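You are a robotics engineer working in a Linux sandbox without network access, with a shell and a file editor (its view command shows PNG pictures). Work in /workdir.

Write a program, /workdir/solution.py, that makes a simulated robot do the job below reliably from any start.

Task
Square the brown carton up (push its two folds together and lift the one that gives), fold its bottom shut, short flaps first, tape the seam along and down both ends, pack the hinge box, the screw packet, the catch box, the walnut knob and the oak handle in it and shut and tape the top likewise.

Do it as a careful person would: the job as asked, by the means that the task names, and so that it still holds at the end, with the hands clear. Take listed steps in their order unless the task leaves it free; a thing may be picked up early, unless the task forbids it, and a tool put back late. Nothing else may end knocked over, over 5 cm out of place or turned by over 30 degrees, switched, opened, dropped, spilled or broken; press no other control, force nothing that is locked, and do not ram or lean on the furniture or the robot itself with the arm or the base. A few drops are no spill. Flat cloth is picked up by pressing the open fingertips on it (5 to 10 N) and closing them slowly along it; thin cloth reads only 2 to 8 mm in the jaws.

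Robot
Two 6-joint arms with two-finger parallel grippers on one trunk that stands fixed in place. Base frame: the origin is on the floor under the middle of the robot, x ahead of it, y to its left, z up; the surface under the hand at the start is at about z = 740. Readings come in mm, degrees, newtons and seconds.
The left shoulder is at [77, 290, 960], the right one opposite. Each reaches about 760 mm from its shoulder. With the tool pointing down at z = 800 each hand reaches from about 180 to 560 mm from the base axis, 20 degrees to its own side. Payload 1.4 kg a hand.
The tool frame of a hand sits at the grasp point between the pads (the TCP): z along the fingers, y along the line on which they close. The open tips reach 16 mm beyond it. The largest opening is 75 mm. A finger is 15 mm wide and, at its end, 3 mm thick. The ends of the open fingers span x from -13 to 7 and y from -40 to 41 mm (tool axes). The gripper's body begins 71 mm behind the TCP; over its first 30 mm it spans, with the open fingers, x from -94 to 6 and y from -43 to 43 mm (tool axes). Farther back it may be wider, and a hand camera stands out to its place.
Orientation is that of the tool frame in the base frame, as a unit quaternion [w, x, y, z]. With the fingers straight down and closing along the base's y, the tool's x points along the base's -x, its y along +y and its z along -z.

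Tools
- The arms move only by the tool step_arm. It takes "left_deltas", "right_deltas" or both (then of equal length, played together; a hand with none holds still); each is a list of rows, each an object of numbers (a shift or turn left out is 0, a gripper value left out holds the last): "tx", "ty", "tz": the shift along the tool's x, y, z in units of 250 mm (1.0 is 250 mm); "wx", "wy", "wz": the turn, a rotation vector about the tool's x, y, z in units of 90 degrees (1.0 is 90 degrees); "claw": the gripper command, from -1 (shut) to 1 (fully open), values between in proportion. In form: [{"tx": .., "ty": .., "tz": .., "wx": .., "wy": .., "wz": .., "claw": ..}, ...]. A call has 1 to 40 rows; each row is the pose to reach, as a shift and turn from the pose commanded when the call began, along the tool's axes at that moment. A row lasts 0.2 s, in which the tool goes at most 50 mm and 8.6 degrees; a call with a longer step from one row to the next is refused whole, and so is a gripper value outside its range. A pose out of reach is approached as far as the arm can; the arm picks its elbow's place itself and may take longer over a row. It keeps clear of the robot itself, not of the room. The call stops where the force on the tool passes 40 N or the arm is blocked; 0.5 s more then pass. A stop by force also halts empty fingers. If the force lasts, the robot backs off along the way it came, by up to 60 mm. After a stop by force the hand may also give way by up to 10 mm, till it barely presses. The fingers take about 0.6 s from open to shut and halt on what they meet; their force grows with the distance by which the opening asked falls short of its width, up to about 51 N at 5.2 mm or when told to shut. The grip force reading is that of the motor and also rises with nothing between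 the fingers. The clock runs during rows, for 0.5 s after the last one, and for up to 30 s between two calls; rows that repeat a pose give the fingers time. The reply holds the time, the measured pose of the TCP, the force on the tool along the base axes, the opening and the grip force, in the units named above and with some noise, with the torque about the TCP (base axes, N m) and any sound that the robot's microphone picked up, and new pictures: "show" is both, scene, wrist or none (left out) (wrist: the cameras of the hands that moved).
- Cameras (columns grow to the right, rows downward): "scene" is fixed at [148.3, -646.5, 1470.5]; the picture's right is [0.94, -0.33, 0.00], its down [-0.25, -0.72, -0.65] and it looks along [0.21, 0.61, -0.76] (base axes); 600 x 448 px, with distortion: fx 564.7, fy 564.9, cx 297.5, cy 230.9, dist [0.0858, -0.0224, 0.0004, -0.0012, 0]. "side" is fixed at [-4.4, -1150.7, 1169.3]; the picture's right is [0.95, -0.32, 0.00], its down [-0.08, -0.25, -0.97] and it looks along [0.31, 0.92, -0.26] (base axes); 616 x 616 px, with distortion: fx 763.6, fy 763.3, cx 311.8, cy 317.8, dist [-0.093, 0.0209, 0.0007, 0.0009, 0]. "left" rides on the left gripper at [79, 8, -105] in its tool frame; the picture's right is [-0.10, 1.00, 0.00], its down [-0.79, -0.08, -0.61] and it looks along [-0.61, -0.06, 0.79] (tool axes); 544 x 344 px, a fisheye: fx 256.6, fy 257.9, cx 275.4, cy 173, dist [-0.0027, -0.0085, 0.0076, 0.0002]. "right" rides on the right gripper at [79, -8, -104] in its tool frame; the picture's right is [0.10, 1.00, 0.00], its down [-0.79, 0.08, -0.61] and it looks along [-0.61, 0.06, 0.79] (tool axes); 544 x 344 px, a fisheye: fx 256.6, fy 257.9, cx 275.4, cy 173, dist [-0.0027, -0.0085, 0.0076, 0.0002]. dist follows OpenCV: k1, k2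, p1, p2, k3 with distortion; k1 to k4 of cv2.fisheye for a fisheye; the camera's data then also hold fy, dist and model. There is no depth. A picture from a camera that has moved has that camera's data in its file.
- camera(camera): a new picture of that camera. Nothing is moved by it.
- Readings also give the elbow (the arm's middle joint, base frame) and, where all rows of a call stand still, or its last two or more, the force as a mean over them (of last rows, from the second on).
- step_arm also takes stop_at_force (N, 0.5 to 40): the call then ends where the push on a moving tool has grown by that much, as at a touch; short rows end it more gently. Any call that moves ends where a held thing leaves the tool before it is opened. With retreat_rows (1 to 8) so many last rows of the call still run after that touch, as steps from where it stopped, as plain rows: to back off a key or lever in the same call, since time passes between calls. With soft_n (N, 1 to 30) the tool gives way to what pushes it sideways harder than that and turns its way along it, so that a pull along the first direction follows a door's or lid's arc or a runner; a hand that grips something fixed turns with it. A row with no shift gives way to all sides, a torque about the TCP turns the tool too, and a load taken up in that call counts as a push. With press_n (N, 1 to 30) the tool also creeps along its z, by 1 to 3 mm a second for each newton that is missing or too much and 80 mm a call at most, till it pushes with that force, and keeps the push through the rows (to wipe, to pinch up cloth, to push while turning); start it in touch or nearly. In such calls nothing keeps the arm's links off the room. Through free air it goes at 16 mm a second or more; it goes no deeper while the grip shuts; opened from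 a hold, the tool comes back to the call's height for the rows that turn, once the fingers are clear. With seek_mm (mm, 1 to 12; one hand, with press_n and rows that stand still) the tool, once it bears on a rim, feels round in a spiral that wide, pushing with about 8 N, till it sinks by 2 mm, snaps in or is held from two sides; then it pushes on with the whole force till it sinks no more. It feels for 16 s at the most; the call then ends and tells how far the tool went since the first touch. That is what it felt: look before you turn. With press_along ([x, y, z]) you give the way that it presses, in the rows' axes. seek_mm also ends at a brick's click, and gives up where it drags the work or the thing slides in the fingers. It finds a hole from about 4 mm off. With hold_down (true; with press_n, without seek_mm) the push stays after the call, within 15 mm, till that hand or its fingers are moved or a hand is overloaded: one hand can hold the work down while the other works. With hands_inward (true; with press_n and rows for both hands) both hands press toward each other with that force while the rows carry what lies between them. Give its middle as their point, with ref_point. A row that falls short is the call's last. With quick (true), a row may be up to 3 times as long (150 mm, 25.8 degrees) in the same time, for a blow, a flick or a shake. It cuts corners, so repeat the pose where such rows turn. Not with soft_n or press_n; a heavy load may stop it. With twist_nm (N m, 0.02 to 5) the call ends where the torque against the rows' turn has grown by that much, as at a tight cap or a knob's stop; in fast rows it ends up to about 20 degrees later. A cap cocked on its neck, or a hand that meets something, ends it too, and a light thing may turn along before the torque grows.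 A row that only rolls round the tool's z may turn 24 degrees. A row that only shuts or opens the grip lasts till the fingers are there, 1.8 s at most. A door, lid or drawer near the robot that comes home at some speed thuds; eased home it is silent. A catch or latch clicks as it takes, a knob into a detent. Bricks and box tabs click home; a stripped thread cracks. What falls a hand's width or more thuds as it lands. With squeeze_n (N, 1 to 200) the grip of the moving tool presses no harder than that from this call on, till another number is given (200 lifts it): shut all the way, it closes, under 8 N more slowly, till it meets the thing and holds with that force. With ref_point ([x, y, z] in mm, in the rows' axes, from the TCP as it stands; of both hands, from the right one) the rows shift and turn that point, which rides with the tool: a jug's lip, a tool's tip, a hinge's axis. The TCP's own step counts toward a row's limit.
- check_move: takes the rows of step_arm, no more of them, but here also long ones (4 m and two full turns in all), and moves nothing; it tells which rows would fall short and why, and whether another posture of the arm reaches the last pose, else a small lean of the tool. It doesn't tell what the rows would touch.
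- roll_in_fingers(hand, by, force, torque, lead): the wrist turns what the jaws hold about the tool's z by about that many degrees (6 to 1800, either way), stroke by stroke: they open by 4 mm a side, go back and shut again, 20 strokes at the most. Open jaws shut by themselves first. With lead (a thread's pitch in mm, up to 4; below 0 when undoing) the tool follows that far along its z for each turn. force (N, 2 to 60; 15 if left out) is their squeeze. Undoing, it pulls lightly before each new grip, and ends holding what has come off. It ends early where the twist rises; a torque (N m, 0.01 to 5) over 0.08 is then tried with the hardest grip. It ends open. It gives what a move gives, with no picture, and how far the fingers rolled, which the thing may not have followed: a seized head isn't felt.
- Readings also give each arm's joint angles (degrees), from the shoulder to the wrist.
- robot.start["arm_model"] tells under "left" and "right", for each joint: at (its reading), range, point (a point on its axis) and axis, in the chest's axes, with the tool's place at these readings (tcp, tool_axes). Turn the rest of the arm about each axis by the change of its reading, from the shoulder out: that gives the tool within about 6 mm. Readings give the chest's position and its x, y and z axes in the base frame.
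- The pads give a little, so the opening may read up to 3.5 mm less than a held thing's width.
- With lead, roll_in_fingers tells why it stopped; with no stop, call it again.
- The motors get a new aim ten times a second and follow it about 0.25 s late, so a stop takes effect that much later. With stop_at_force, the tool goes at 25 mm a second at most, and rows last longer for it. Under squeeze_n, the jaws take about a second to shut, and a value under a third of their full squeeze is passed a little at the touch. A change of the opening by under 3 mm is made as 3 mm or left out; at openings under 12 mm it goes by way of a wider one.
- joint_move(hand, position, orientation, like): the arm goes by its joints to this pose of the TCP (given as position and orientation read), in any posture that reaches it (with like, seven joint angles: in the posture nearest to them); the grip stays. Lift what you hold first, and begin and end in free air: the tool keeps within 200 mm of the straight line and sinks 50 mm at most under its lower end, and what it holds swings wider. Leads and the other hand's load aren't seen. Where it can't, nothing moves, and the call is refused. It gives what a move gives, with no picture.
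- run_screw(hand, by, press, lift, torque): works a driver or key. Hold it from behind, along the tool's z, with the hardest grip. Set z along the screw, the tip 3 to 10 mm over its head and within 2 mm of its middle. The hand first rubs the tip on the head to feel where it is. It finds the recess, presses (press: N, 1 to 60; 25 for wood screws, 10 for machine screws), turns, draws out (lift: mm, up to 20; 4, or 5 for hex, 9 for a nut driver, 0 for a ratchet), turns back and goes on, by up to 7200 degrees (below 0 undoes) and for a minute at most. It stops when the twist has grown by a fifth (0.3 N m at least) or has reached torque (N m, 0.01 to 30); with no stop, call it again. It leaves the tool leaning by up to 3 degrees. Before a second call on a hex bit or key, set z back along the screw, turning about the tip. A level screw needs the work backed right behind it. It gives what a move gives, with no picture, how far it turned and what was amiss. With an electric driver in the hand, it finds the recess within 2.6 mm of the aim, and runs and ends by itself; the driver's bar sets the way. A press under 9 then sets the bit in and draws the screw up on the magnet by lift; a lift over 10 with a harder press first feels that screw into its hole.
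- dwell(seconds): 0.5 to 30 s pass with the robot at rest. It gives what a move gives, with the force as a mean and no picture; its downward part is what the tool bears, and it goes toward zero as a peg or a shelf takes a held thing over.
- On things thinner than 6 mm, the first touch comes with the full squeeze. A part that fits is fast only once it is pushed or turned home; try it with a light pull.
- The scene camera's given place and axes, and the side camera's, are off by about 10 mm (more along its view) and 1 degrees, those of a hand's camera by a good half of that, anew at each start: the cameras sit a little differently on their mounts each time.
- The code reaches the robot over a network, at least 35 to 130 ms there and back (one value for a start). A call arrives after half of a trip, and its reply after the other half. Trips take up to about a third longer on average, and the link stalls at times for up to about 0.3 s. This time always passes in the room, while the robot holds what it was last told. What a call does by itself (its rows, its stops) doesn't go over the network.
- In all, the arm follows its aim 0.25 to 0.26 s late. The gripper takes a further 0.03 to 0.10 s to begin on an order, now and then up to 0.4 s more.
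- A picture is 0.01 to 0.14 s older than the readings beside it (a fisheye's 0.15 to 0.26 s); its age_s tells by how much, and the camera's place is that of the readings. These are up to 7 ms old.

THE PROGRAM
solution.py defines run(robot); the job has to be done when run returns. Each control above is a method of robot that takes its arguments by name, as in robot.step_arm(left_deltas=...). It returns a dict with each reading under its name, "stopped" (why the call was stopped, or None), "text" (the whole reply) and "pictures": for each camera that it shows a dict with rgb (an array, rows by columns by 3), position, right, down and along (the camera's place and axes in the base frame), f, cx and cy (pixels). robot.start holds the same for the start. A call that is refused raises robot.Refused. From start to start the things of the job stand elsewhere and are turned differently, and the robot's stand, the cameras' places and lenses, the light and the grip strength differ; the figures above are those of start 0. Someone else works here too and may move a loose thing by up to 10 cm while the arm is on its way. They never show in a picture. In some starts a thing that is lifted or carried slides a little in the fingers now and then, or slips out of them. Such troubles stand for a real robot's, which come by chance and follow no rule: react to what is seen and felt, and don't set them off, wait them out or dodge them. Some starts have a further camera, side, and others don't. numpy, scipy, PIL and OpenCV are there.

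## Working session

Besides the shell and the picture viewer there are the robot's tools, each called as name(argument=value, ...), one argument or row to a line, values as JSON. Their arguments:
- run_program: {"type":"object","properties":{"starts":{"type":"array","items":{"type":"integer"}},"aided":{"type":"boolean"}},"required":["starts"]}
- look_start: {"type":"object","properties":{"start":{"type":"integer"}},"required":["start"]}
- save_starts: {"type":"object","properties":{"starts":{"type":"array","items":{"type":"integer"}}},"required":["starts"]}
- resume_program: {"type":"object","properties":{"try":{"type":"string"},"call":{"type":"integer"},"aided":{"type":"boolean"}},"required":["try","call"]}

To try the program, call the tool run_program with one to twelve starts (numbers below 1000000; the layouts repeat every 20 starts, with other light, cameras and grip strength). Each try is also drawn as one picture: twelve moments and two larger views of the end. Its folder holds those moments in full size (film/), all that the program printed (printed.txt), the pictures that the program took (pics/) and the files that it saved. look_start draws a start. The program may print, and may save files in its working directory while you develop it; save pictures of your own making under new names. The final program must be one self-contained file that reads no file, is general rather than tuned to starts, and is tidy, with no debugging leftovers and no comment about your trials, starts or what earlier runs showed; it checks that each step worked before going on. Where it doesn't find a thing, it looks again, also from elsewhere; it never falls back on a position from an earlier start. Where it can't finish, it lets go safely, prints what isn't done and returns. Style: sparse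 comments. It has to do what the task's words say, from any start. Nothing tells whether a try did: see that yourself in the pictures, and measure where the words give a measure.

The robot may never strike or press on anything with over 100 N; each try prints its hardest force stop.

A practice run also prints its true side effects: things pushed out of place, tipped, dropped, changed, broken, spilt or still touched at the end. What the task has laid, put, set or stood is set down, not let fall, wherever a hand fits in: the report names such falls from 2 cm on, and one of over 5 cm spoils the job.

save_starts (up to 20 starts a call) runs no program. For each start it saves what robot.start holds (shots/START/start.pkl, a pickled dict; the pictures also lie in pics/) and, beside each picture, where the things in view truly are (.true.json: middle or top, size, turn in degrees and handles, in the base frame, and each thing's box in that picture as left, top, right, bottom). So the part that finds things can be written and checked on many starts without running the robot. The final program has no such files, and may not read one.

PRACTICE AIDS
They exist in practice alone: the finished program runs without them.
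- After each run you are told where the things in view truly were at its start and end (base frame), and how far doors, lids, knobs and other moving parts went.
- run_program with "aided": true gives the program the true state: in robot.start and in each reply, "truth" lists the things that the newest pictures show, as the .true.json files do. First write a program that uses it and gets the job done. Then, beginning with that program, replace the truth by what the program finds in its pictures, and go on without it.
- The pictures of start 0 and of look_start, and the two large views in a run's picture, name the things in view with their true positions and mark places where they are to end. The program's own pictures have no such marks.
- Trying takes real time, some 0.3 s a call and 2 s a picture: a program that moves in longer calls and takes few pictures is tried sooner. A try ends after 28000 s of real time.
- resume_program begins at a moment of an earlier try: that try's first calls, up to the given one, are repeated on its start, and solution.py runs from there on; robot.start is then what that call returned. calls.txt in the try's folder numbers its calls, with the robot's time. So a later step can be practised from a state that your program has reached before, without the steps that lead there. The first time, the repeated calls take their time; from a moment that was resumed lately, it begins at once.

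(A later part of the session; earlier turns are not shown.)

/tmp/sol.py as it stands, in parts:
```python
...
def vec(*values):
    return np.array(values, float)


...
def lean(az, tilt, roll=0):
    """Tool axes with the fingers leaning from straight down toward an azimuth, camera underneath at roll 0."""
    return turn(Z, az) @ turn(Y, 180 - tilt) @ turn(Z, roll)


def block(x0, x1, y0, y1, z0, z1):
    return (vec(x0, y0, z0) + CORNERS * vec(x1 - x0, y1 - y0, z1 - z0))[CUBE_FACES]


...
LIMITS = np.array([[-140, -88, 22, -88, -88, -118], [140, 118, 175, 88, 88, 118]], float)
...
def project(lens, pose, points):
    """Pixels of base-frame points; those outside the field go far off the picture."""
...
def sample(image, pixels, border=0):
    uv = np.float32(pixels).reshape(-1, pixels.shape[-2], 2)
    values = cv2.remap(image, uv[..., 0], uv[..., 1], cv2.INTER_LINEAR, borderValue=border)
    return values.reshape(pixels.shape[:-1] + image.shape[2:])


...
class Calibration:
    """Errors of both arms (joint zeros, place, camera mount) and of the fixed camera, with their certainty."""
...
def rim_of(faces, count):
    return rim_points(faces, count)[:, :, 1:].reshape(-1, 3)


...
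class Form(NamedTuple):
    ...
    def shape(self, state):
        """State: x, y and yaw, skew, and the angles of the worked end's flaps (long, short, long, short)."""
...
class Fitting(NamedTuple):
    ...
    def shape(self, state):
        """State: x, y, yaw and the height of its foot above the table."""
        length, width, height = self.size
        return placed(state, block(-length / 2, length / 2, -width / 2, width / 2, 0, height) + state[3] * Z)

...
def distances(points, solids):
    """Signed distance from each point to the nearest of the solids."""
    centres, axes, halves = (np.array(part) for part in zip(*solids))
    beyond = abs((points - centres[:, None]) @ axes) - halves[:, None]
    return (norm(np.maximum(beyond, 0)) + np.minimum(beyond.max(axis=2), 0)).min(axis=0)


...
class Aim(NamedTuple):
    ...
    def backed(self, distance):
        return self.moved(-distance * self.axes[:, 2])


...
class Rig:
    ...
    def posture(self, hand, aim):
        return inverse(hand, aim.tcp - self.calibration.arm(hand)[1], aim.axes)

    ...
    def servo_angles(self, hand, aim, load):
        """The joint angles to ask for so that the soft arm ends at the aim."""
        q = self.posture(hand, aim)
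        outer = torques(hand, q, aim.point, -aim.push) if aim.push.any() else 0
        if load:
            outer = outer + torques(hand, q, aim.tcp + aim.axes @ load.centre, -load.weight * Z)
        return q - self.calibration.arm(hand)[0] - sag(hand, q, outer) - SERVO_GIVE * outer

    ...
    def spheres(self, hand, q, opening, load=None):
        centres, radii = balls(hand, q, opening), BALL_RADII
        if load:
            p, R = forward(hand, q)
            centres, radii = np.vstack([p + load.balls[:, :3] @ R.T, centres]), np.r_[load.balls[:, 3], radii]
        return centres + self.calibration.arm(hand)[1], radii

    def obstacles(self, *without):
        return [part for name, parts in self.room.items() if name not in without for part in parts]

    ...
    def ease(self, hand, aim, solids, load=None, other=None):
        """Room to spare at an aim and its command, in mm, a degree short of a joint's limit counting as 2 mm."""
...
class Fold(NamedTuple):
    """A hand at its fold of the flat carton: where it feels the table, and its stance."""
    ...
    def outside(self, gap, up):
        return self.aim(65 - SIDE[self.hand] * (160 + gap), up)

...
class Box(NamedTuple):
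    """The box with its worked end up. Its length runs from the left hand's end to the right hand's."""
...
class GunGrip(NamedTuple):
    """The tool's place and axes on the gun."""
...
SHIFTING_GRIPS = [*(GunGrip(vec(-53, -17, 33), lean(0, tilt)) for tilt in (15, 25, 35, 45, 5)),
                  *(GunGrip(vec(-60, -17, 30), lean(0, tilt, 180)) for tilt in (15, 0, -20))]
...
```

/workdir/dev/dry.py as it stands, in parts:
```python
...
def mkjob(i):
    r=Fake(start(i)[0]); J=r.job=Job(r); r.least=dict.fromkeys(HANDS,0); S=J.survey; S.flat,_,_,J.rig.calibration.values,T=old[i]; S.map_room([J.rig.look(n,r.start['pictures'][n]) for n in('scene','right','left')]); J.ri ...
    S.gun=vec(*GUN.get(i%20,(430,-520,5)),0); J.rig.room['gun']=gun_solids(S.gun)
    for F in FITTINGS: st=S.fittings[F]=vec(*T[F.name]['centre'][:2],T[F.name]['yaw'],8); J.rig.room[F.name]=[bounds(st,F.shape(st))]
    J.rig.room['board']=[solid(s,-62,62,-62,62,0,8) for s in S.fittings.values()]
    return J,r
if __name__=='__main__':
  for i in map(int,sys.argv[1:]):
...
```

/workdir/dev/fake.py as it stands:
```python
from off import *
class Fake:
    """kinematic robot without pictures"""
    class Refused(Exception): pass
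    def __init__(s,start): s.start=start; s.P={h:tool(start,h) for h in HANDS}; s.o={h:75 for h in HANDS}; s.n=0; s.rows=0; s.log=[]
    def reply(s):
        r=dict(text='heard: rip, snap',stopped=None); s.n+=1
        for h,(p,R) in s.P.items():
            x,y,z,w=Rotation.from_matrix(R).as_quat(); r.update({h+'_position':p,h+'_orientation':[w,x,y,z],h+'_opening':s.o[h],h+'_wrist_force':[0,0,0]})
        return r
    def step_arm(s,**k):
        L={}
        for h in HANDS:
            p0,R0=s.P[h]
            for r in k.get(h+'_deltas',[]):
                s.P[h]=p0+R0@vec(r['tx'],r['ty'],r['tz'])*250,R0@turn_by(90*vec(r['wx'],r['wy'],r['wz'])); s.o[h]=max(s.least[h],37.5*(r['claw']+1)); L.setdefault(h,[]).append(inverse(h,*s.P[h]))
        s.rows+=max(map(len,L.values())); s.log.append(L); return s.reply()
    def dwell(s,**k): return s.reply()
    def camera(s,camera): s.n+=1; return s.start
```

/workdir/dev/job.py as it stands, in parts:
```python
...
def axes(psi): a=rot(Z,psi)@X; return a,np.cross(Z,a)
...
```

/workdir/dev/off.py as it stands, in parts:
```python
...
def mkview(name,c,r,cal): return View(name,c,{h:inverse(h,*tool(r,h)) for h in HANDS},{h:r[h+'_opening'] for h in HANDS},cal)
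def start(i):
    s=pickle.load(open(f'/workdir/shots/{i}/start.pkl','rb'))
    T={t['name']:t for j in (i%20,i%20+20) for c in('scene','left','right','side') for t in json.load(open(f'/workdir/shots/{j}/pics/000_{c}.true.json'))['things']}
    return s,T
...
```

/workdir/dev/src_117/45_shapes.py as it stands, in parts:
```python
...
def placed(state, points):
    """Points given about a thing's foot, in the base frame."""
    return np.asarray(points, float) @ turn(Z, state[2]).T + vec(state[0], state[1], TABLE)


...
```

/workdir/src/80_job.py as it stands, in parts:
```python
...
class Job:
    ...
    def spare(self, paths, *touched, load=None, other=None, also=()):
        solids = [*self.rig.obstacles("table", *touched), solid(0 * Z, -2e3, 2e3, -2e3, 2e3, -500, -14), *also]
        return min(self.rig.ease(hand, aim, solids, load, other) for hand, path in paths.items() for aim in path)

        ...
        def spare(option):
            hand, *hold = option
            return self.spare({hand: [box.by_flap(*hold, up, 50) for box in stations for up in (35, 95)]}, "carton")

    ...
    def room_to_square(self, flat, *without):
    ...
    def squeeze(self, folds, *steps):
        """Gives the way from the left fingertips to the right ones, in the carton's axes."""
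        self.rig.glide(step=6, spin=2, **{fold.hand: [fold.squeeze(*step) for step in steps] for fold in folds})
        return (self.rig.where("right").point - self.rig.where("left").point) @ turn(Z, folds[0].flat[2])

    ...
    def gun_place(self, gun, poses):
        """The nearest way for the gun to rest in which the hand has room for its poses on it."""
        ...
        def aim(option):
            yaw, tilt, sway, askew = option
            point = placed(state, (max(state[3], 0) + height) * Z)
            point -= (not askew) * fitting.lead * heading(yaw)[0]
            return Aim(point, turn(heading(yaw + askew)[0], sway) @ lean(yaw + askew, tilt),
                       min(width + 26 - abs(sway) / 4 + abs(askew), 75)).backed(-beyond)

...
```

View /workdir/v/m.png

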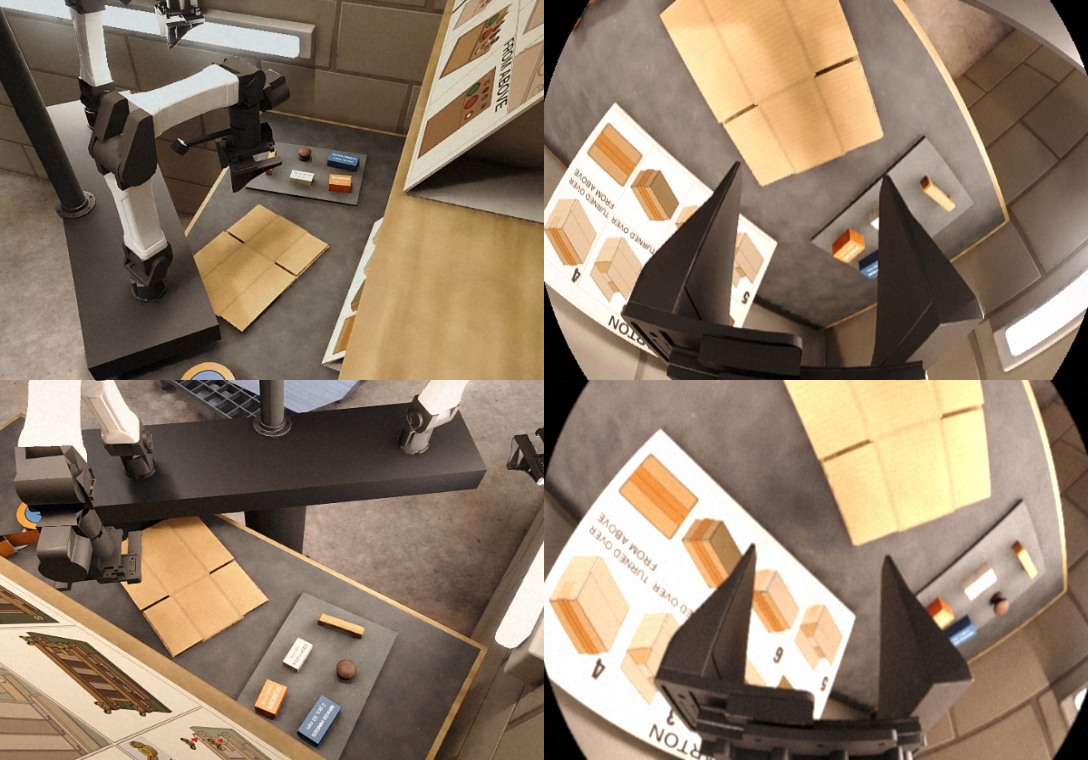

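```bash
cd /workdir; cat src/10_geometry.py src/20_arm.py | sed -n 1,155p; sed -n 1,110p src/45_shapes.py
```

```text
"""Square a flat carton up, tape its bottom, pack five fittings and tape its top (mm, degrees, N)."""
import collections
import contextlib
import functools
import itertools
import re
from typing import NamedTuple

import cv2
import numpy as np
from scipy.spatial.transform import Rotation

X, Y, Z = np.eye(3)
HANDS = ("left", "right")
TABLE = 740
CORNERS = np.array(list(itertools.product((0, 1), repeat=3)), float)
CUBE_FACES = np.array([[0, 1, 3, 2], [4, 5, 7, 6], [0, 1, 5, 4], [2, 3, 7, 6], [0, 2, 6, 4], [1, 3, 7, 5]])


class Failed(Exception):
    """A step did not work."""


class Slipped(Failed):
    """A hand has lost what it held."""


def vec(*values):
    return np.array(values, float)


def norm(v):
    return np.linalg.norm(v, axis=-1)


def wrap(angle, period=360):
    return (angle + period / 2) % period - period / 2


def azimuth(v):
    return np.degrees(np.arctan2(v[1], v[0]))


def heading(angle):
    """Level unit vectors along an azimuth and to its left."""
    c, s = np.cos(np.radians(angle)), np.sin(np.radians(angle))
    return vec(c, s, 0), vec(-s, c, 0)


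def turn(axis, angle):
    x, y, z = axis
    k = np.array([[0, -z, y], [z, 0, -x], [-y, x, 0]])
    angle = np.radians(angle)
    return np.eye(3) + np.sin(angle) * k + (1 - np.cos(angle)) * k @ k


def turn_by(rotvec):
    angle = norm(rotvec)
    return turn(rotvec / angle, angle) if angle > 1e-9 else np.eye(3)


def lean(az, tilt, roll=0):
    """Tool axes with the fingers leaning from straight down toward an azimuth, camera underneath at roll 0."""
    return turn(Z, az) @ turn(Y, 180 - tilt) @ turn(Z, roll)


def block(x0, x1, y0, y1, z0, z1):
    return (vec(x0, y0, z0) + CORNERS * vec(x1 - x0, y1 - y0, z1 - z0))[CUBE_FACES]


# ---------------------------------------------------------------- arm kinematics

SHOULDER = {"left": vec(60, 300, 960), "right": vec(60, -300, 960)}
UPPER, FORE, WRIST, FORE_BEND = 264, 252.2, 74, 13.76
GRASP_POINT = vec(44, 0, 166.3)
TIP = 16
LIMITS = np.array([[-140, -88, 22, -88, -88, -118], [140, 118, 175, 88, 88, 118]], float)
FLANGE = np.array([[0, 0, 1], [0, 1, 0], [-1, 0, 0]], float)


def chain(hand, q):
    """TCP, tool axes, and a point on each joint's axis with its direction."""
    out, side = heading(q[0])
    angles = np.radians([q[1], q[1] + q[2] - FORE_BEND, q[1] + q[2] + q[3]])
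    links = vec(UPPER, FORE, WRIST)[:, None] * (np.sin(angles)[:, None] * out + np.cos(angles)[:, None] * Z)
    points = SHOULDER[hand] + np.cumsum([0 * out, 20 * out, *links, 0 * out], axis=0)
    pitched = turn(Z, q[0]) @ turn(Y, q[1] + q[2] + q[3] - 90)
    R = pitched @ turn(Z, q[4]) @ turn(X, q[5]) @ FLANGE
    return points[4] + R @ GRASP_POINT, R, points, np.array([Z, side, side, side, pitched[:, 2], R[:, 2]])


def forward(hand, q):
    return chain(hand, q)[:2]


def inverse(hand, p, R):
    """Joint angles for a pose; beyond reach the elbow angle runs on below its limit."""
    w = p - R @ GRASP_POINT - SHOULDER[hand]
    az = azimuth(w)
    m = turn(Z, -az) @ R @ FLANGE.T
    pitch = np.arctan2(-m[2, 0], m[0, 0])
    r, z = np.hypot(w[0], w[1]) - 20 - WRIST * np.cos(pitch), w[2] + WRIST * np.sin(pitch)
    excess = max(0, np.hypot(r, z) - (UPPER + FORE - 1))
    d = max(np.hypot(r, z) - excess, 20)
    lift = np.degrees(np.arctan2(r, z) - np.arccos((UPPER ** 2 + d * d - FORE ** 2) / (2 * UPPER * d)))
    elbow = 180 + FORE_BEND - np.degrees(np.arccos((UPPER ** 2 + FORE ** 2 - d * d) / (2 * UPPER * FORE)))
    return vec(az, lift, elbow - excess, wrap(np.degrees(pitch) + 90 - lift - elbow),
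               np.degrees(np.arcsin(np.clip(m[1, 0], -1, 1))), np.degrees(np.arctan2(-m[1, 2], m[1, 1])))


def joint_margin(q):
    return min((q - LIMITS[0]).min(), (LIMITS[1] - q).min())


FINGER_BALLS = np.array([[0, 2, 12, 4], [-5, 4, -10, 9], [-15, 7, -34, 14], [-48, 5, -48, 12], [-4, 13, -61, 10],
                         [-80, 6, -66, 13]], float)
HAND_BALLS = np.array([[-12, 26, -88, 17], [-12, -26, -88, 17], [-75, 26, -88, 17], [-75, -26, -88, 17],
                       [-40, 0, -130, 30], [82, 0, -114, 17]], float)
ARM_RADII = vec(35, 37, 52, 35, 35, 35, 55, 42, 42, 42, 55, 50)
BALL_RADII = np.r_[FINGER_BALLS[:, 3], FINGER_BALLS[:, 3], HAND_BALLS[:, 3], ARM_RADII]


def balls(hand, q, opening):
    """Centres of spheres that cover an arm, from the fingertips to its foot."""
    p, R, points, axes = chain(hand, q)
    finger = FINGER_BALLS[:, :3] + opening / 2 * Y
    t = vec(0, 0.25, 0.5, 0.75)[:, None]
    return np.vstack([p + np.vstack([finger, finger * (1, -1, 1), HAND_BALLS[:, :3]]) @ R.T,
                      points[4] + 10 * axes[4], points[4] + 66 * axes[4], points[3] + t * (points[2] - points[3]),
                      points[2] + t * (points[1] - points[2]), points[1], points[0] - 60 * Z])


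SERVO_GIVE = np.degrees(1 / vec(320, 380, 330, 13.5, 13.5, 11))
GEAR_GIVE = vec(0.04, 0.04, 0.06, 0.3, 0.3, 0.3)
GEAR_PLAY = vec(0.08, 0, 0, 0.1, 0.1, 0.1)


def torques(hand, q, point, force):
    _, _, points, axes = chain(hand, q)
    return np.cross(axes, point - points) @ force / 1000


def sag(hand, q, outer=0):
    """How far the joints yield beyond their encoders to the arm's weight and to outer torques."""
    _, R, points, axes = chain(hand, q)
    centres = np.array([(points[1] + points[2]) / 2, (points[2] + points[3]) / 2, (points[3] + points[4]) / 2,
                        points[4] + 20 * R[:, 2], points[4] + R @ vec(10, 0, 80)])
    weights = np.triu(np.ones((6, 5)), -1) * vec(12, 9, 4.5, 4, 7)
    moments = np.einsum("jm,jmk->jk", weights, centres - points[:, None]) / 1000
    torque = outer + axes[:, 1] * moments[:, 0] - axes[:, 0] * moments[:, 1]
    return GEAR_GIVE * torque + GEAR_PLAY * np.tanh(torque / 0.1)


# ---------------------------------------------------------------- the things of the job

def placed(state, points):
    """Points given about a thing's foot, in the base frame."""
    return np.asarray(points, float) @ turn(Z, state[2]).T + vec(state[0], state[1], TABLE)


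def flat_shape(state):
    """The flat carton's four panels, about the middle of the long wall that lies on the table."""
    panels = (-94, 7.5, 36, 11.5, 112), (36, 11.5, 224, 11.5, 114), (-94, 0.5, 94, 0.5, 114), (94, 0.5, 224, 4, 112)
    return placed(state, [[[x0, -y, z0], [x1, -y, z1], [x1, y, z1], [x0, y, z0]] for x0, z0, x1, z1, y in panels])


HALF_LENGTH, HALF_WIDTH, WALL, FLAP = 95, 65, 97, 65


class Form(NamedTuple):
    """How the squared carton rests: with its other end open or shut, standing or lying with the worked end in front."""

    rim: float
    lying: bool

    def shape(self, state):
        """State: x, y and yaw, skew, and the angles of the worked end's flaps (long, short, long, short)."""
        ring = np.array([[-1, -1, 0], [1, -1, 0], [1, 1, 0], [-1, 1, 0]]) @ np.array(
            [HALF_LENGTH * X, HALF_WIDTH * heading(90 + state[3])[0], Z])
        faces = [ring] if self.rim < WALL + FLAP else []
        for a, b, angle in zip(ring, np.roll(ring, -1, 0), state[4:]):
            along, top = (b - a) / norm(b - a), self.rim * Z
            c, d, flap = a + 2 * along + top, b - 2 * along + top, turn(along, -angle) @ (FLAP * Z)
            faces += [[a, b, b + top, a + top], [c, d, d + flap, c + flap]]
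        if self.lying:
            faces = (faces - (self.rim - WALL / 2) * Z) @ turn(X, -90) + ring[2, 1] * Z
        return placed(state, faces)


SLEEVE, INVERTED = Form(WALL + FLAP, True), Form(WALL + FLAP, False)
ON_ITS_SIDE, UPRIGHT = Form(WALL + 2, True), Form(WALL + 2, False)


def lathe(*profile):
    rings = np.array([[radius * heading(30 * i)[0] + z * Z for i in range(13)] for radius, z in profile])
    return np.stack([rings[:-1, :-1], rings[:-1, 1:], rings[1:, 1:], rings[1:, :-1]], 2).reshape(-1, 4, 3)


def drum(x, y, radius, z0, z1):
    return lathe((radius, z0), (radius, z1), (0, z1)) + (x, y, 0)


GUN_PARTS = GUN_HANDLE, GUN_ROLL, GUN_NOSE = (block(-152, -29, -28, -6, 13, 45), drum(30, 12, 51, 4, 56),
                                              block(110, 154, -62, 0, 0, 58))
GUN_HUB = drum(30, 12, 35, 54, 55)[12:]
GUN_PIVOT = vec(-60, -17, 29)
GUN_RESTS = {-180: 4, -90: 21, 0: 0, 90: 7}


def gun_axes(state):
    """State: x, y, yaw and roll. At 0 the gun lies on its plate; on its back or belly it rests with its nose raised."""
    rise = np.interp(state[3], *zip(*GUN_RESTS.items()))
    return turn(Z, state[2]) @ turn(Y, -rise) @ turn(X, state[3])


def on_gun(state, points):
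    axes = gun_axes(state)
    height = ((GUN_PIVOT - np.vstack(GUN_PARTS)) @ axes[2]).max()
    return (points - GUN_PIVOT) @ axes.T + placed(state, np.r_[GUN_PIVOT[:2], height])


def gun_shape(state):
    """What is seen from above of the gun's blue parts: its handle and the hub of its roll."""
    parts = {0: np.vstack([GUN_HANDLE, GUN_HUB]), -180: np.minimum(GUN_HANDLE, (-42, 0, 58))}
    return on_gun(state, parts.get(state[3], GUN_HANDLE))


def roll_shape(state):
    return on_gun(state, np.maximum(GUN_ROLL, (-42, 20, 0)) if state[3] == -180 else GUN_ROLL)


def placard_shape(state):
    return placed(state, [[[-210, 0, 0], [210, 0, 0], [210, 96, 265], [-210, 96, 265]]])


class Fitting(NamedTuple):
    """A thing to pack: the place in the box and lean of the hand that sets it down, and how far it leads the fingers."""

    name: str
    size: tuple
    cue: str
    along: float
    across: float = -13
    tilt: float = 18
    lead: float = 0
    tipped: float = 0

    @property
    def turns(self):
        return range(0, 180, 10)

    @property
    def rests(self):
        length, width, height = self.size
        return self, self._replace(size=(length, height, width))

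    def shape(self, state):
        """State: x, y, yaw and the height of its foot above the table."""
        length, width, height = self.size
        return placed(state, block(-length / 2, length / 2, -width / 2, width / 2, 0, height) + state[3] * Z)
```

```bash
cd /workdir; cat > dev/top.py <<'E'
from dry import *
def P(p): return np.int32(np.stack([(500-np.asarray(p)[...,1])*.6,(900-np.asarray(p)[...,0])*.6],-1))
def top(J,i=None):
    im=np.full((780,900,3),60,np.uint8)
    if i is not None:
        acc=[]
        for j in (i,i+20):
            s=start(j)[0]
            for c in ('scene','right','left','side'):
                if c not in s['pictures']: continue
                v=mkview(c,s['pictures'][c],s,Calibration())
                g=np.stack(np.meshgrid(900-np.arange(780)/.6,500-np.arange(900)/.6,[740.],indexing='ij'),-1)[:,:,0]
                px=project(v.lens,v.pose,g); o=sample(v.lens['rgb'][...,::-1].copy(),px).astype(float); m=sample(np.float32(v.clear),px)
                o[m<.5]=np.nan; acc.append(o)
        import warnings; warnings.simplefilter('ignore')
        im=np.uint8(np.nan_to_num(np.nanmedian(acc,0),nan=30))
    for x in range(-400,901,100): cv2.line(im,tuple(P([x,500]).tolist()),tuple(P([x,-1000]).tolist()),(90,90,90)); cv2.putText(im,str(x),tuple(P([x,495]).tolist()),0,.4,(255,255,255))
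    for y in range(-1000,501,100): cv2.line(im,tuple(P([900,y]).tolist()),tuple(P([-400,y]).tolist()),(90,90,90)); cv2.putText(im,str(y),tuple(P([880,y]).tolist()),0,.4,(255,255,255))
    g=np.stack(np.meshgrid(900-np.arange(0,780,2)/.6,500-np.arange(0,900,2)/.6,[745.],indexing='ij'),-1)[:,:,0]
    for k,v in J.rig.room.items():
        if k=='table': continue
        m=np.uint8(distances(g.reshape(-1,3),v).reshape(g.shape[:2])<1)
        cv2.drawContours(im,[c*2 for c in cv2.findContours(m,cv2.RETR_LIST,cv2.CHAIN_APPROX_SIMPLE)[0]],-1,(0,255,0))
    return im
def poly(im,faces,col=(0,255,255)):
    for f in faces: cv2.polylines(im,[P(f)],True,col)
if __name__=='__main__':
    i=int(sys.argv[1]); J,r=mkjob(i); im=top(J,i); cv2.imwrite('/workdir/v/m.png',im); S=J.survey; print(S.flat,S.placard,S.wall,S.gun)
E
dev/py dev/top.py 7
```

```text
Traceback (most recent call last):
  File "/workdir/dev/top.py", line 28, in <module>
    i=int(sys.argv[1]); J,r=mkjob(i); im=top(J,i); cv2.imwrite('/workdir/v/m.png',im); S=J.survey; print(S.flat,S.placard,S.wall,S.gun)
                                         ~~~^^^^^
  File "/workdir/dev/top.py", line 11, in top
    v=mkview(c,s['pictures'][c],s,Calibration())
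  File "/workdir/dev/off.py", line 5, in mkview
    def mkview(name,c,r,cal): return View(name,c,{h:inverse(h,*tool(r,h)) for h in HANDS},{h:r[h+'_opening'] for h in HANDS},cal)
                                     ~~~~^^^^^^^^^^^^^^^^^^^^^^^^^^^^^^^^^^^^^^^^^^^^^^^^^^^^^^^^^^^^^^^^^^^^^^^^^^^^^^^^^^^^^^^^
  File "/tmp/sol.py", line 255, in __init__
    self.mask_robot()
    ~~~~~~~~~~~~~~~^^
  File "/tmp/sol.py", line 263, in mask_robot
    pose, lens = self.pose, self.lens
                 ^^^^^^^^^
  File "/tmp/sol.py", line 260, in pose
    return self.calibration.camera(self)
           ~~~~~~~~~~~~~~~~~~~~~~~^^^^^^
  File "/tmp/sol.py", line 230, in camera
    x = self.values[self.PART[view.name]] + change
                    ~~~~~~~~~^^^^^^^^^^^
KeyError: 'side'
```

View /workdir/v/m.png

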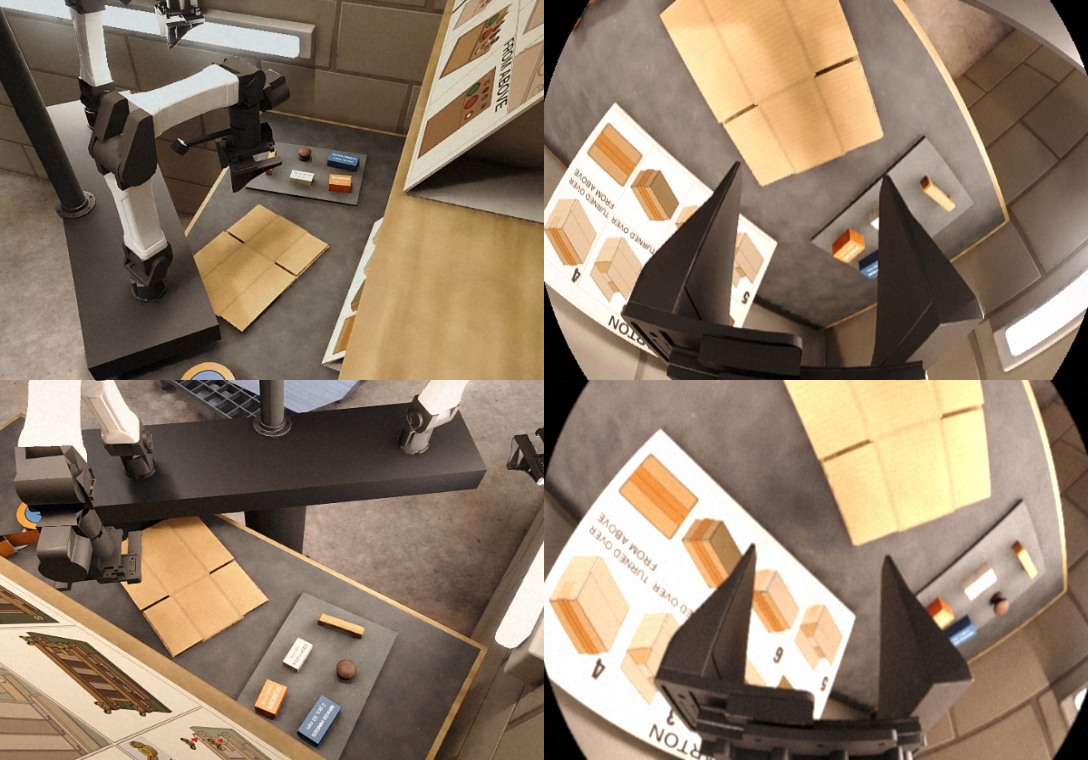

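```bash
cd /workdir; sed -i "s/'left','side')/'left')/" dev/top.py; dev/py dev/top.py 7 && ls runs/116_start7 runs/116_start7/pics | head -40; ls -d runs/*start7 runs/*start27 runs/*start47 2>/dev/null
```

```text
[ 342.1 -196.1 -150.8] [ 468.8 -374.3 -132.3] [ 675.2  232.2 -130.3] [  69. -518.  -21.    0.]
runs/116_start7:
pics

runs/116_start7/pics:
000_left.json
000_left.png
000_right.json
000_right.png
000_scene.json
000_scene.png
000_side.json
000_side.png
runs/064_start7
runs/116_start7
```

View /workdir/v/m.png

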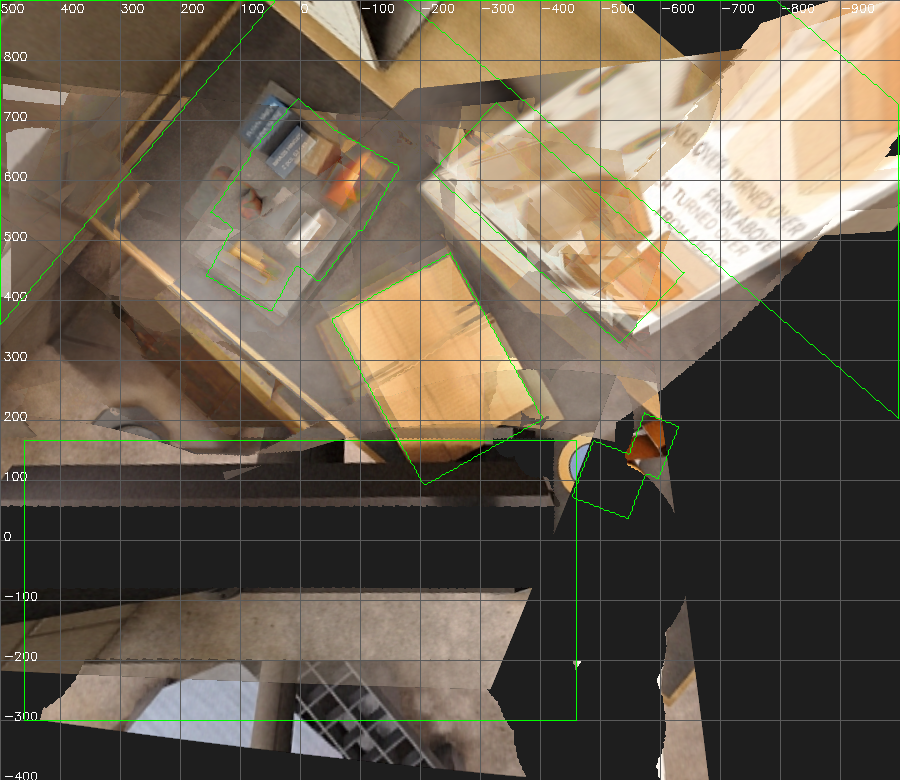

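```bash
cd /workdir; cp -r src dev/src_119; cat > /tmp/a.py <<'E'
from top import *
J,r=mkjob(7); S=J.survey
res=[]
for x in range(320,450,20):
  for y in range(-230,-60,20):
    for yaw in range(-128,-70,8):
        f=vec(x,y,yaw); left, right = Fold("left", f), Fold("right", f)
        swept = rim_of(placed(f, block(-125, 224, -114, 114, 4, 4)[4:5]), 8)
        a = distances(swept, J.rig.obstacles("table", "carton")).min() - 5
        if a<-8: continue
        l=J.spare({"left": [left.outside(18, 0), left.outside(18, 50), left.squeeze(0, 28)]},'carton')
        rr=J.spare({"right": [right.outside(18, 0), right.outside(18, 50), right.squeeze(0, 28), right.squeeze(90, 5), right.squeeze(138, 0, 6, 36, 108, 10)]},'carton')
        pinch = Box(*f, 0).pinch(-20, -102, 132, 45, 35, 60)
        p=J.spare({"left": [pinch, pinch.backed(50)]}, "carton") - 8
        res.append((min(a,l,rr),x,y,yaw,a,l,rr,p))
for t in sorted(res)[::-1][:14]: print(np.round(t))
print()
for t in sorted(res,key=lambda t:-min(t[0],t[-1]))[:6]: print(np.round(t))
print('gun')
for g in SHIFTING_GRIPS+[GunGrip(vec(-53, -17, 33), lean(0, t)) for t in (0,-10)]:
    print(g.axes[:,2],g.axes[:,0],[round(J.spare({"right":[g.aim(S.gun,up,o)]},'gun')) for up,o in ((0,60),(90,60),(0,45))],round(J.rig.ease("right", g.aim(S.gun, 0, 30), J.rig.room["gun"][1:]) + 8))
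print(J.gun_place(S.gun,taking_poses))
E
dev/py /tmp/a.py; sed -n 110,170p src/45_shapes.py
```

```text
[   4.  360. -230. -112.    4.   14.    6.   25.]
[   0.  380. -210. -112.    3.    1.    0.   38.]
[  -6.  340. -210. -104.   12.   14.   -6.    6.]
[  -7.  340. -230. -112.   -7.   14.    7.   13.]
[ -8. 320. -90. -96.  -8.  14.  -8. -14.]
[  -8.  360. -210. -112.   13.   14.   -8.   25.]
[  -8.  340. -210. -112.   -7.   14.   -8.   13.]
[ -11.  340. -190. -104.   12.   14.  -11.    6.]
[ -11.  380. -190. -112.    5.   13.  -11.   38.]
[ -13.  340. -230. -104.    2.   14.  -13.    6.]
[ -15.  380. -170. -112.   -8.    6.  -15.   38.]
[ -19.  360. -190. -112.   13.   14.  -19.   25.]
[ -20.  340. -150. -104.   -5.   14.  -20.    6.]
[ -21.  360. -210. -104.    1.   14.  -21.   19.]

[   4.  360. -230. -112.    4.   14.    6.   25.]
[   0.  380. -210. -112.    3.    1.    0.   38.]
[  -6.  340. -210. -104.   12.   14.   -6.    6.]
[  -7.  340. -230. -112.   -7.   14.    7.   13.]
[  -8.  360. -210. -112.   13.   14.   -8.   25.]
[  -8.  340. -210. -112.   -7.   14.   -8.   13.]
gun
[ 0.3  0.  -1. ] [-1.   0.  -0.3] [-1, 17, -1] 9
[ 0.4  0.  -0.9] [-0.9  0.  -0.4] [-6, 16, -6] 4
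[ 0.6  0.  -0.8] [-0.8  0.  -0.6] [-10, 16, -10] 0
[ 0.7  0.  -0.7] [-0.7  0.  -0.7] [-12, 5, -12] -3
[ 0.1  0.  -1. ] [-1.   0.  -0.1] [4, 17, 10] 17
[ 0.3  0.  -1. ] [1.  0.  0.3] [-28, 9, -23] -14
[ 0.  0. -1.] [1. 0. 0.] [-23, 11, -16] -6
[-0.3  0.  -0.9] [ 0.9  0.  -0.3] [-13, 12, -6] 10
[ 0.  0. -1.] [-1.  0. -0.] [6, 18, 13] 14
[-0.2  0.  -1. ] [-1.   0.   0.2] [10, 18, 17] 8
[ 129. -543. -171.    0.]

    def holds(self, yaw):
        """The hand's headings for a grip, the height to aim at, and how far the fingertips go beyond it."""
        return (yaw, yaw + 180), max(self.size[2] - 15, self.size[2] / 3), 0


class Knob(Fitting):
    """It stands on its foot, lies on its side or stands on its head, and is taken across the head."""

    FACES = lathe((0, -25), (15, -25), (15, -21), (9, -14), (19, -2.5), (19, 3), (13, 9), (0, 9))
    HEAD_HEIGHTS = {0: 25, 80: 19, 180: 9}

    @property
    def turns(self):
        return range(0, 360, 20) if self.tipped % 180 else (0,)

    @property
    def rests(self):
        return [self._replace(tipped=tipped) for tipped in self.HEAD_HEIGHTS]

    def shape(self, state):
        return placed(state, self.FACES @ turn(Y, -self.tipped) + (state[3] + self.HEAD_HEIGHTS[self.tipped]) * Z)

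    def holds(self, yaw):
        height = max(self.HEAD_HEIGHTS[self.tipped], 12)
        return yaw + np.arange(0, 360, 90) if self.tipped % 180 else range(-90, 91, 18), height, min(height - 8, 11)


FITTINGS = (Fitting("hinge box", (80, 42, 26), "blue", 61, lead=5),
            Fitting("screw packet", (56, 40, 30), "orange", 10, -4, 21, lead=17),
            Fitting("catch box", (60, 32, 22), "white", -57, -20, 14),
            Knob("walnut knob", (38, 38, 34), "walnut", 10, -39, 7),
            Fitting("oak handle", (90, 18, 25), "oak", -25, lead=10))


def solid(state, x0, x1, y0, y1, z0, z1, tilt=0):
    """An obstacle: a box about a thing's foot, as centre, axes and half sizes."""
    axes = turn(Z, state[2]) @ turn(X, tilt)
    return placed(state, 0 * Z) + axes @ vec(x0 + x1, y0 + y1, z0 + z1) / 2, axes, vec(x1 - x0, y1 - y0, z1 - z0) / 2


def distances(points, solids):
    """Signed distance from each point to the nearest of the solids."""
    centres, axes, halves = (np.array(part) for part in zip(*solids))
    beyond = abs((points - centres[:, None]) @ axes) - halves[:, None]
    return (norm(np.maximum(beyond, 0)) + np.minimum(beyond.max(axis=2), 0)).min(axis=0)


def bounds(state, faces, margin=0):
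    points = (faces.reshape(-1, 3) - placed(state, 0 * Z)) @ turn(Z, state[2])
    return solid(state, *np.c_[points.min(axis=0) - margin, points.max(axis=0) + margin].ravel())


def gun_solids(state):
    return [bounds(state, on_gun(state, part)) for part in (GUN_HANDLE, GUN_ROLL, np.vstack([GUN_NOSE, GUN_NOSE - 50 * X]))]
```

```bash
cd /workdir; cat > /tmp/a.py <<'E'
from top import *
J,r=mkjob(7); S=J.survey
def why(h,a,*wo,load=None):
    rig=J.rig; q=rig.servo_angles(h,a,load); m=np.minimum(q-LIMITS[0],LIMITS[1]-q)
    d={'j%d'%m.argmin():2*(m.min()-4)}
    for k,v in rig.room.items():
        if k not in wo+('table',):
            c,rad=rig.spheres(h,rig.posture(h,a),a.opening,load); g=(distances(c,v)-rad)[:-3]; d[k[:5]+str(g.argmin())]=g.min()
    k=min(d,key=d.get); return f'{k}:{d[k]:.0f}'
res=[]
for x in range(330,410,10):
  for y in range(-280,-180,10):
    for yaw in range(-136,-100,4):
        f=vec(x,y,yaw); left, right = Fold("left", f), Fold("right", f)
        swept = rim_of(placed(f, block(-125, 224, -114, 114, 4, 4)[4:5]), 8)
        a = distances(swept, J.rig.obstacles("table", "carton")).min() - 5
        if a<-4: continue
        res.append((J.room_to_square(f),x,y,yaw,a))
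for t in sorted(res)[::-1][:16]+[t for t in res if t[1:4] in ((360,-210,-112),(340,-190,-104))]:
    f=vec(*t[1:4]); left, right = Fold("left", f), Fold("right", f)
    print(np.round(t),*[why('left',a,'carton') for a in [left.outside(18, 0), left.outside(18, 50), left.squeeze(0, 28)]],'|',*[why('right',a,'carton') for a in [right.outside(18, 0), right.outside(18, 50), right.squeeze(0, 28), right.squeeze(90, 5), right.squeeze(138, 0, 6, 36, 108, 10)]])
E
dev/py /tmp/a.py; grep -l "flat goal" runs/*/log.txt | cut -d/ -f2 | tr '\n' ' '; grep -h -A4 "flat goal" runs/1[01]*/log.txt | cut -c1-130 | head -40
```

```text
[   5.  350. -210. -108.   12.] catch14:21 catch14:68 catch14:33 | placa15:7 placa15:20 body17:5 placa19:58 j2:98
[   4.  360. -230. -112.    4.] j2:27 j2:24 j2:20 | placa11:8 placa11:24 body17:12 placa19:50 j2:100
[   3.  370. -220. -112.    3.] j2:19 j2:16 j2:12 | placa11:4 placa11:21 body17:3 placa19:51 j3:100
[   3.  350. -230. -112.    3.] catch14:32 j2:39 j2:36 | placa11:17 placa11:32 body17:12 placa19:57 j2:95
[   3.  350. -240. -112.    3.] j2:33 j2:30 j2:26 | gun13:15 placa11:30 placa11:14 placa19:50 j2:96
[   2.  350. -220. -108.    9.] catch14:26 catch14:70 board14:37 | placa11:2 placa11:19 placa15:2 placa19:51 j2:98
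[   2.  340. -210. -108.    2.] catch14:25 catch14:69 board14:37 | placa11:15 body17:29 body17:4 j3:63 j2:93
[   2.  340. -220. -108.    2.] catch14:30 catch14:72 board14:37 | placa11:9 placa11:26 placa15:11 placa19:58 j2:93
[   2.  340. -230. -108.    2.] catch14:36 catch14:75 board14:39 | placa11:6 placa11:21 placa11:11 placa19:51 j2:94
[   2.  340. -240. -108.    2.] board14:37 j2:70 board14:41 | placa5:5 placa11:19 placa11:4 placa19:44 j2:94
[   2.  360. -220. -112.   10.] catch14:23 j2:34 j2:31 | placa11:12 body17:26 body17:2 placa19:57 j2:100
[   2.  350. -220. -112.    3.] catch14:27 j2:47 board14:37 | body17:18 body17:26 body17:2 placa19:64 j2:95
[   0.  380. -210. -112.    3.] j2:9 j2:4 j2:1 | placa15:0 placa15:15 placa15:2 placa19:52 j3:100
[  -0.  380. -190. -104.   -0.] board2:15 board1:59 catch14:15 | placa15:-27 placa19:-24 placa19:-43 placa19:42 j3:95
[  -0.  380. -260. -124.   -0.] j2:-178 j2:-181 j2:-177 | gun13:9 body17:20 body17:-4 placa19:57 placa19:90
[  -0.  370. -190. -124.   -0.] j2:-91 j2:-94 j2:-86 | body17:-42 body17:8 body17:-39 j2:68 j2:94
[ -11.  340. -190. -104.   12.] catch14:22 catch14:68 catch14:27 | placa15:0 placa19:7 placa19:-11 j3:64 j2:97
[  -8.  360. -210. -112.   13.] catch14:19 j2:42 catch14:29 | body17:8 body17:18 body17:-8 placa19:65 j2:100
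070_start0 070_start10 070_start2 070_start3 070_start4 071_start25 071_start26 071_start28 071_start29 071_start33 071_start34 071_start39 071_start4 073_start11 073_start15 073_start16 073_start17 073_start18 073_start25 073_start29 074_start11 075_start11 075_start15 075_start16 075_start17 075_start18 075_start25 075_start26 075_start39 079_start40 079_start45 079_start48 079_start49 079_start53 079_start54 079_start57 079_start58 088_start62 088_start63 088_start64 088_start70 088_start73 088_start78 089_start100 089_start105 089_start106 089_start110 089_start114 089_start116 089_start119 100_start120 100_start122 100_start123 100_start124 100_start126 100_start128 100_start129 105_start125 105_start130 105_start131 105_start133 105_start134 105_start135 105_start136 105_start137 105_start138 105_start139 117_start140 117_start142 117_start143 117_start144 117_start146 117_start148 117_start149 117_start155 117_start159 55 flat goal [400. -90. -80.] 13.02
55 stances [(30, 0, 0, 14), (15, 0, 0, 15)]
62 still there 0.92 0.82
64 floor 1.12 5.42 [-1.7  5.4 11.8] [ 0.1 -0.8  0.9] 0.00 0.00
66   > stopped in row 6 (left hand): the force on the tool passed its limit at 41 N (the readings are from after the stop); the co
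--
80 flat goal [400. -90. -80.] 13.02
80 stances [(15, 0, 0, 15), (15, 0, 0, 15)]
87 still there 0.92 0.86
92 floor 1.02 -0.45 [-0.7  2.2  5.5] [-1.  -0.2  2.1] 0.00 0.00
100 flat [400.6 -89.4 -79.7] 0.99 
--
56 flat goal [ 400. -110.  -88.] 13.63
56 stances [(30, 0, 0, 14), (30, 15, 0, 14)]
63 still there 0.82 0.77
66 floor 0.30 2.49 [-3.   3.9  7.5] [0.2 0.2 3.7] 0.00 0.00
74 flat [ 395.2 -109.   -86.7] 0.99 
--
55 flat goal [ 360. -110. -104.] 9.56
55 stances [(30, 0, 0, 14), (15, 0, 0, 15)]
62 still there 0.71 0.59
65 floor -0.61 2.70 [0.7 2.9 6.7] [0.4 0.1 1.1] 0.00 0.00
73 flat [ 368.5 -110.4 -105.8] 0.92 
--
54 flat goal [ 420. -110.  -88.] 9.91
54 stances [(30, 0, 0, 14), (-15, 30, 0, 2)]
61 still there 0.92 0.92
64 floor -0.69 3.26 [0.6 0.5 4.7] [-11.1   8.4  31.1] 0.00 0.00
72 flat [ 417.8 -106.1  -87.1] 0.96 
--
56 flat goal [ 360. -170. -104.] 13.63
56 stances [(30, 0, 0, 14), (-15, 0, 0, 15)]
64 still there 0.62 0.43
68 floor 1.50 -2.99 [-2.7  5.1 10.2] [-4.5  0.8  6. ] 0.00 0.00
77 flat [ 384.4 -167.9  -96. ] 0.84 
--
77 flat goal [ 360. -170. -104.] 13.63
77 stances [(30, 0, 0, 14), (15, 0, 0, 10)]
84 still there 0.73 0.59
89 floor 0.98 0.85 [-1.7  2.6  5.6] [ 1.4 -0.7  4.2] 0.00 0.00
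```

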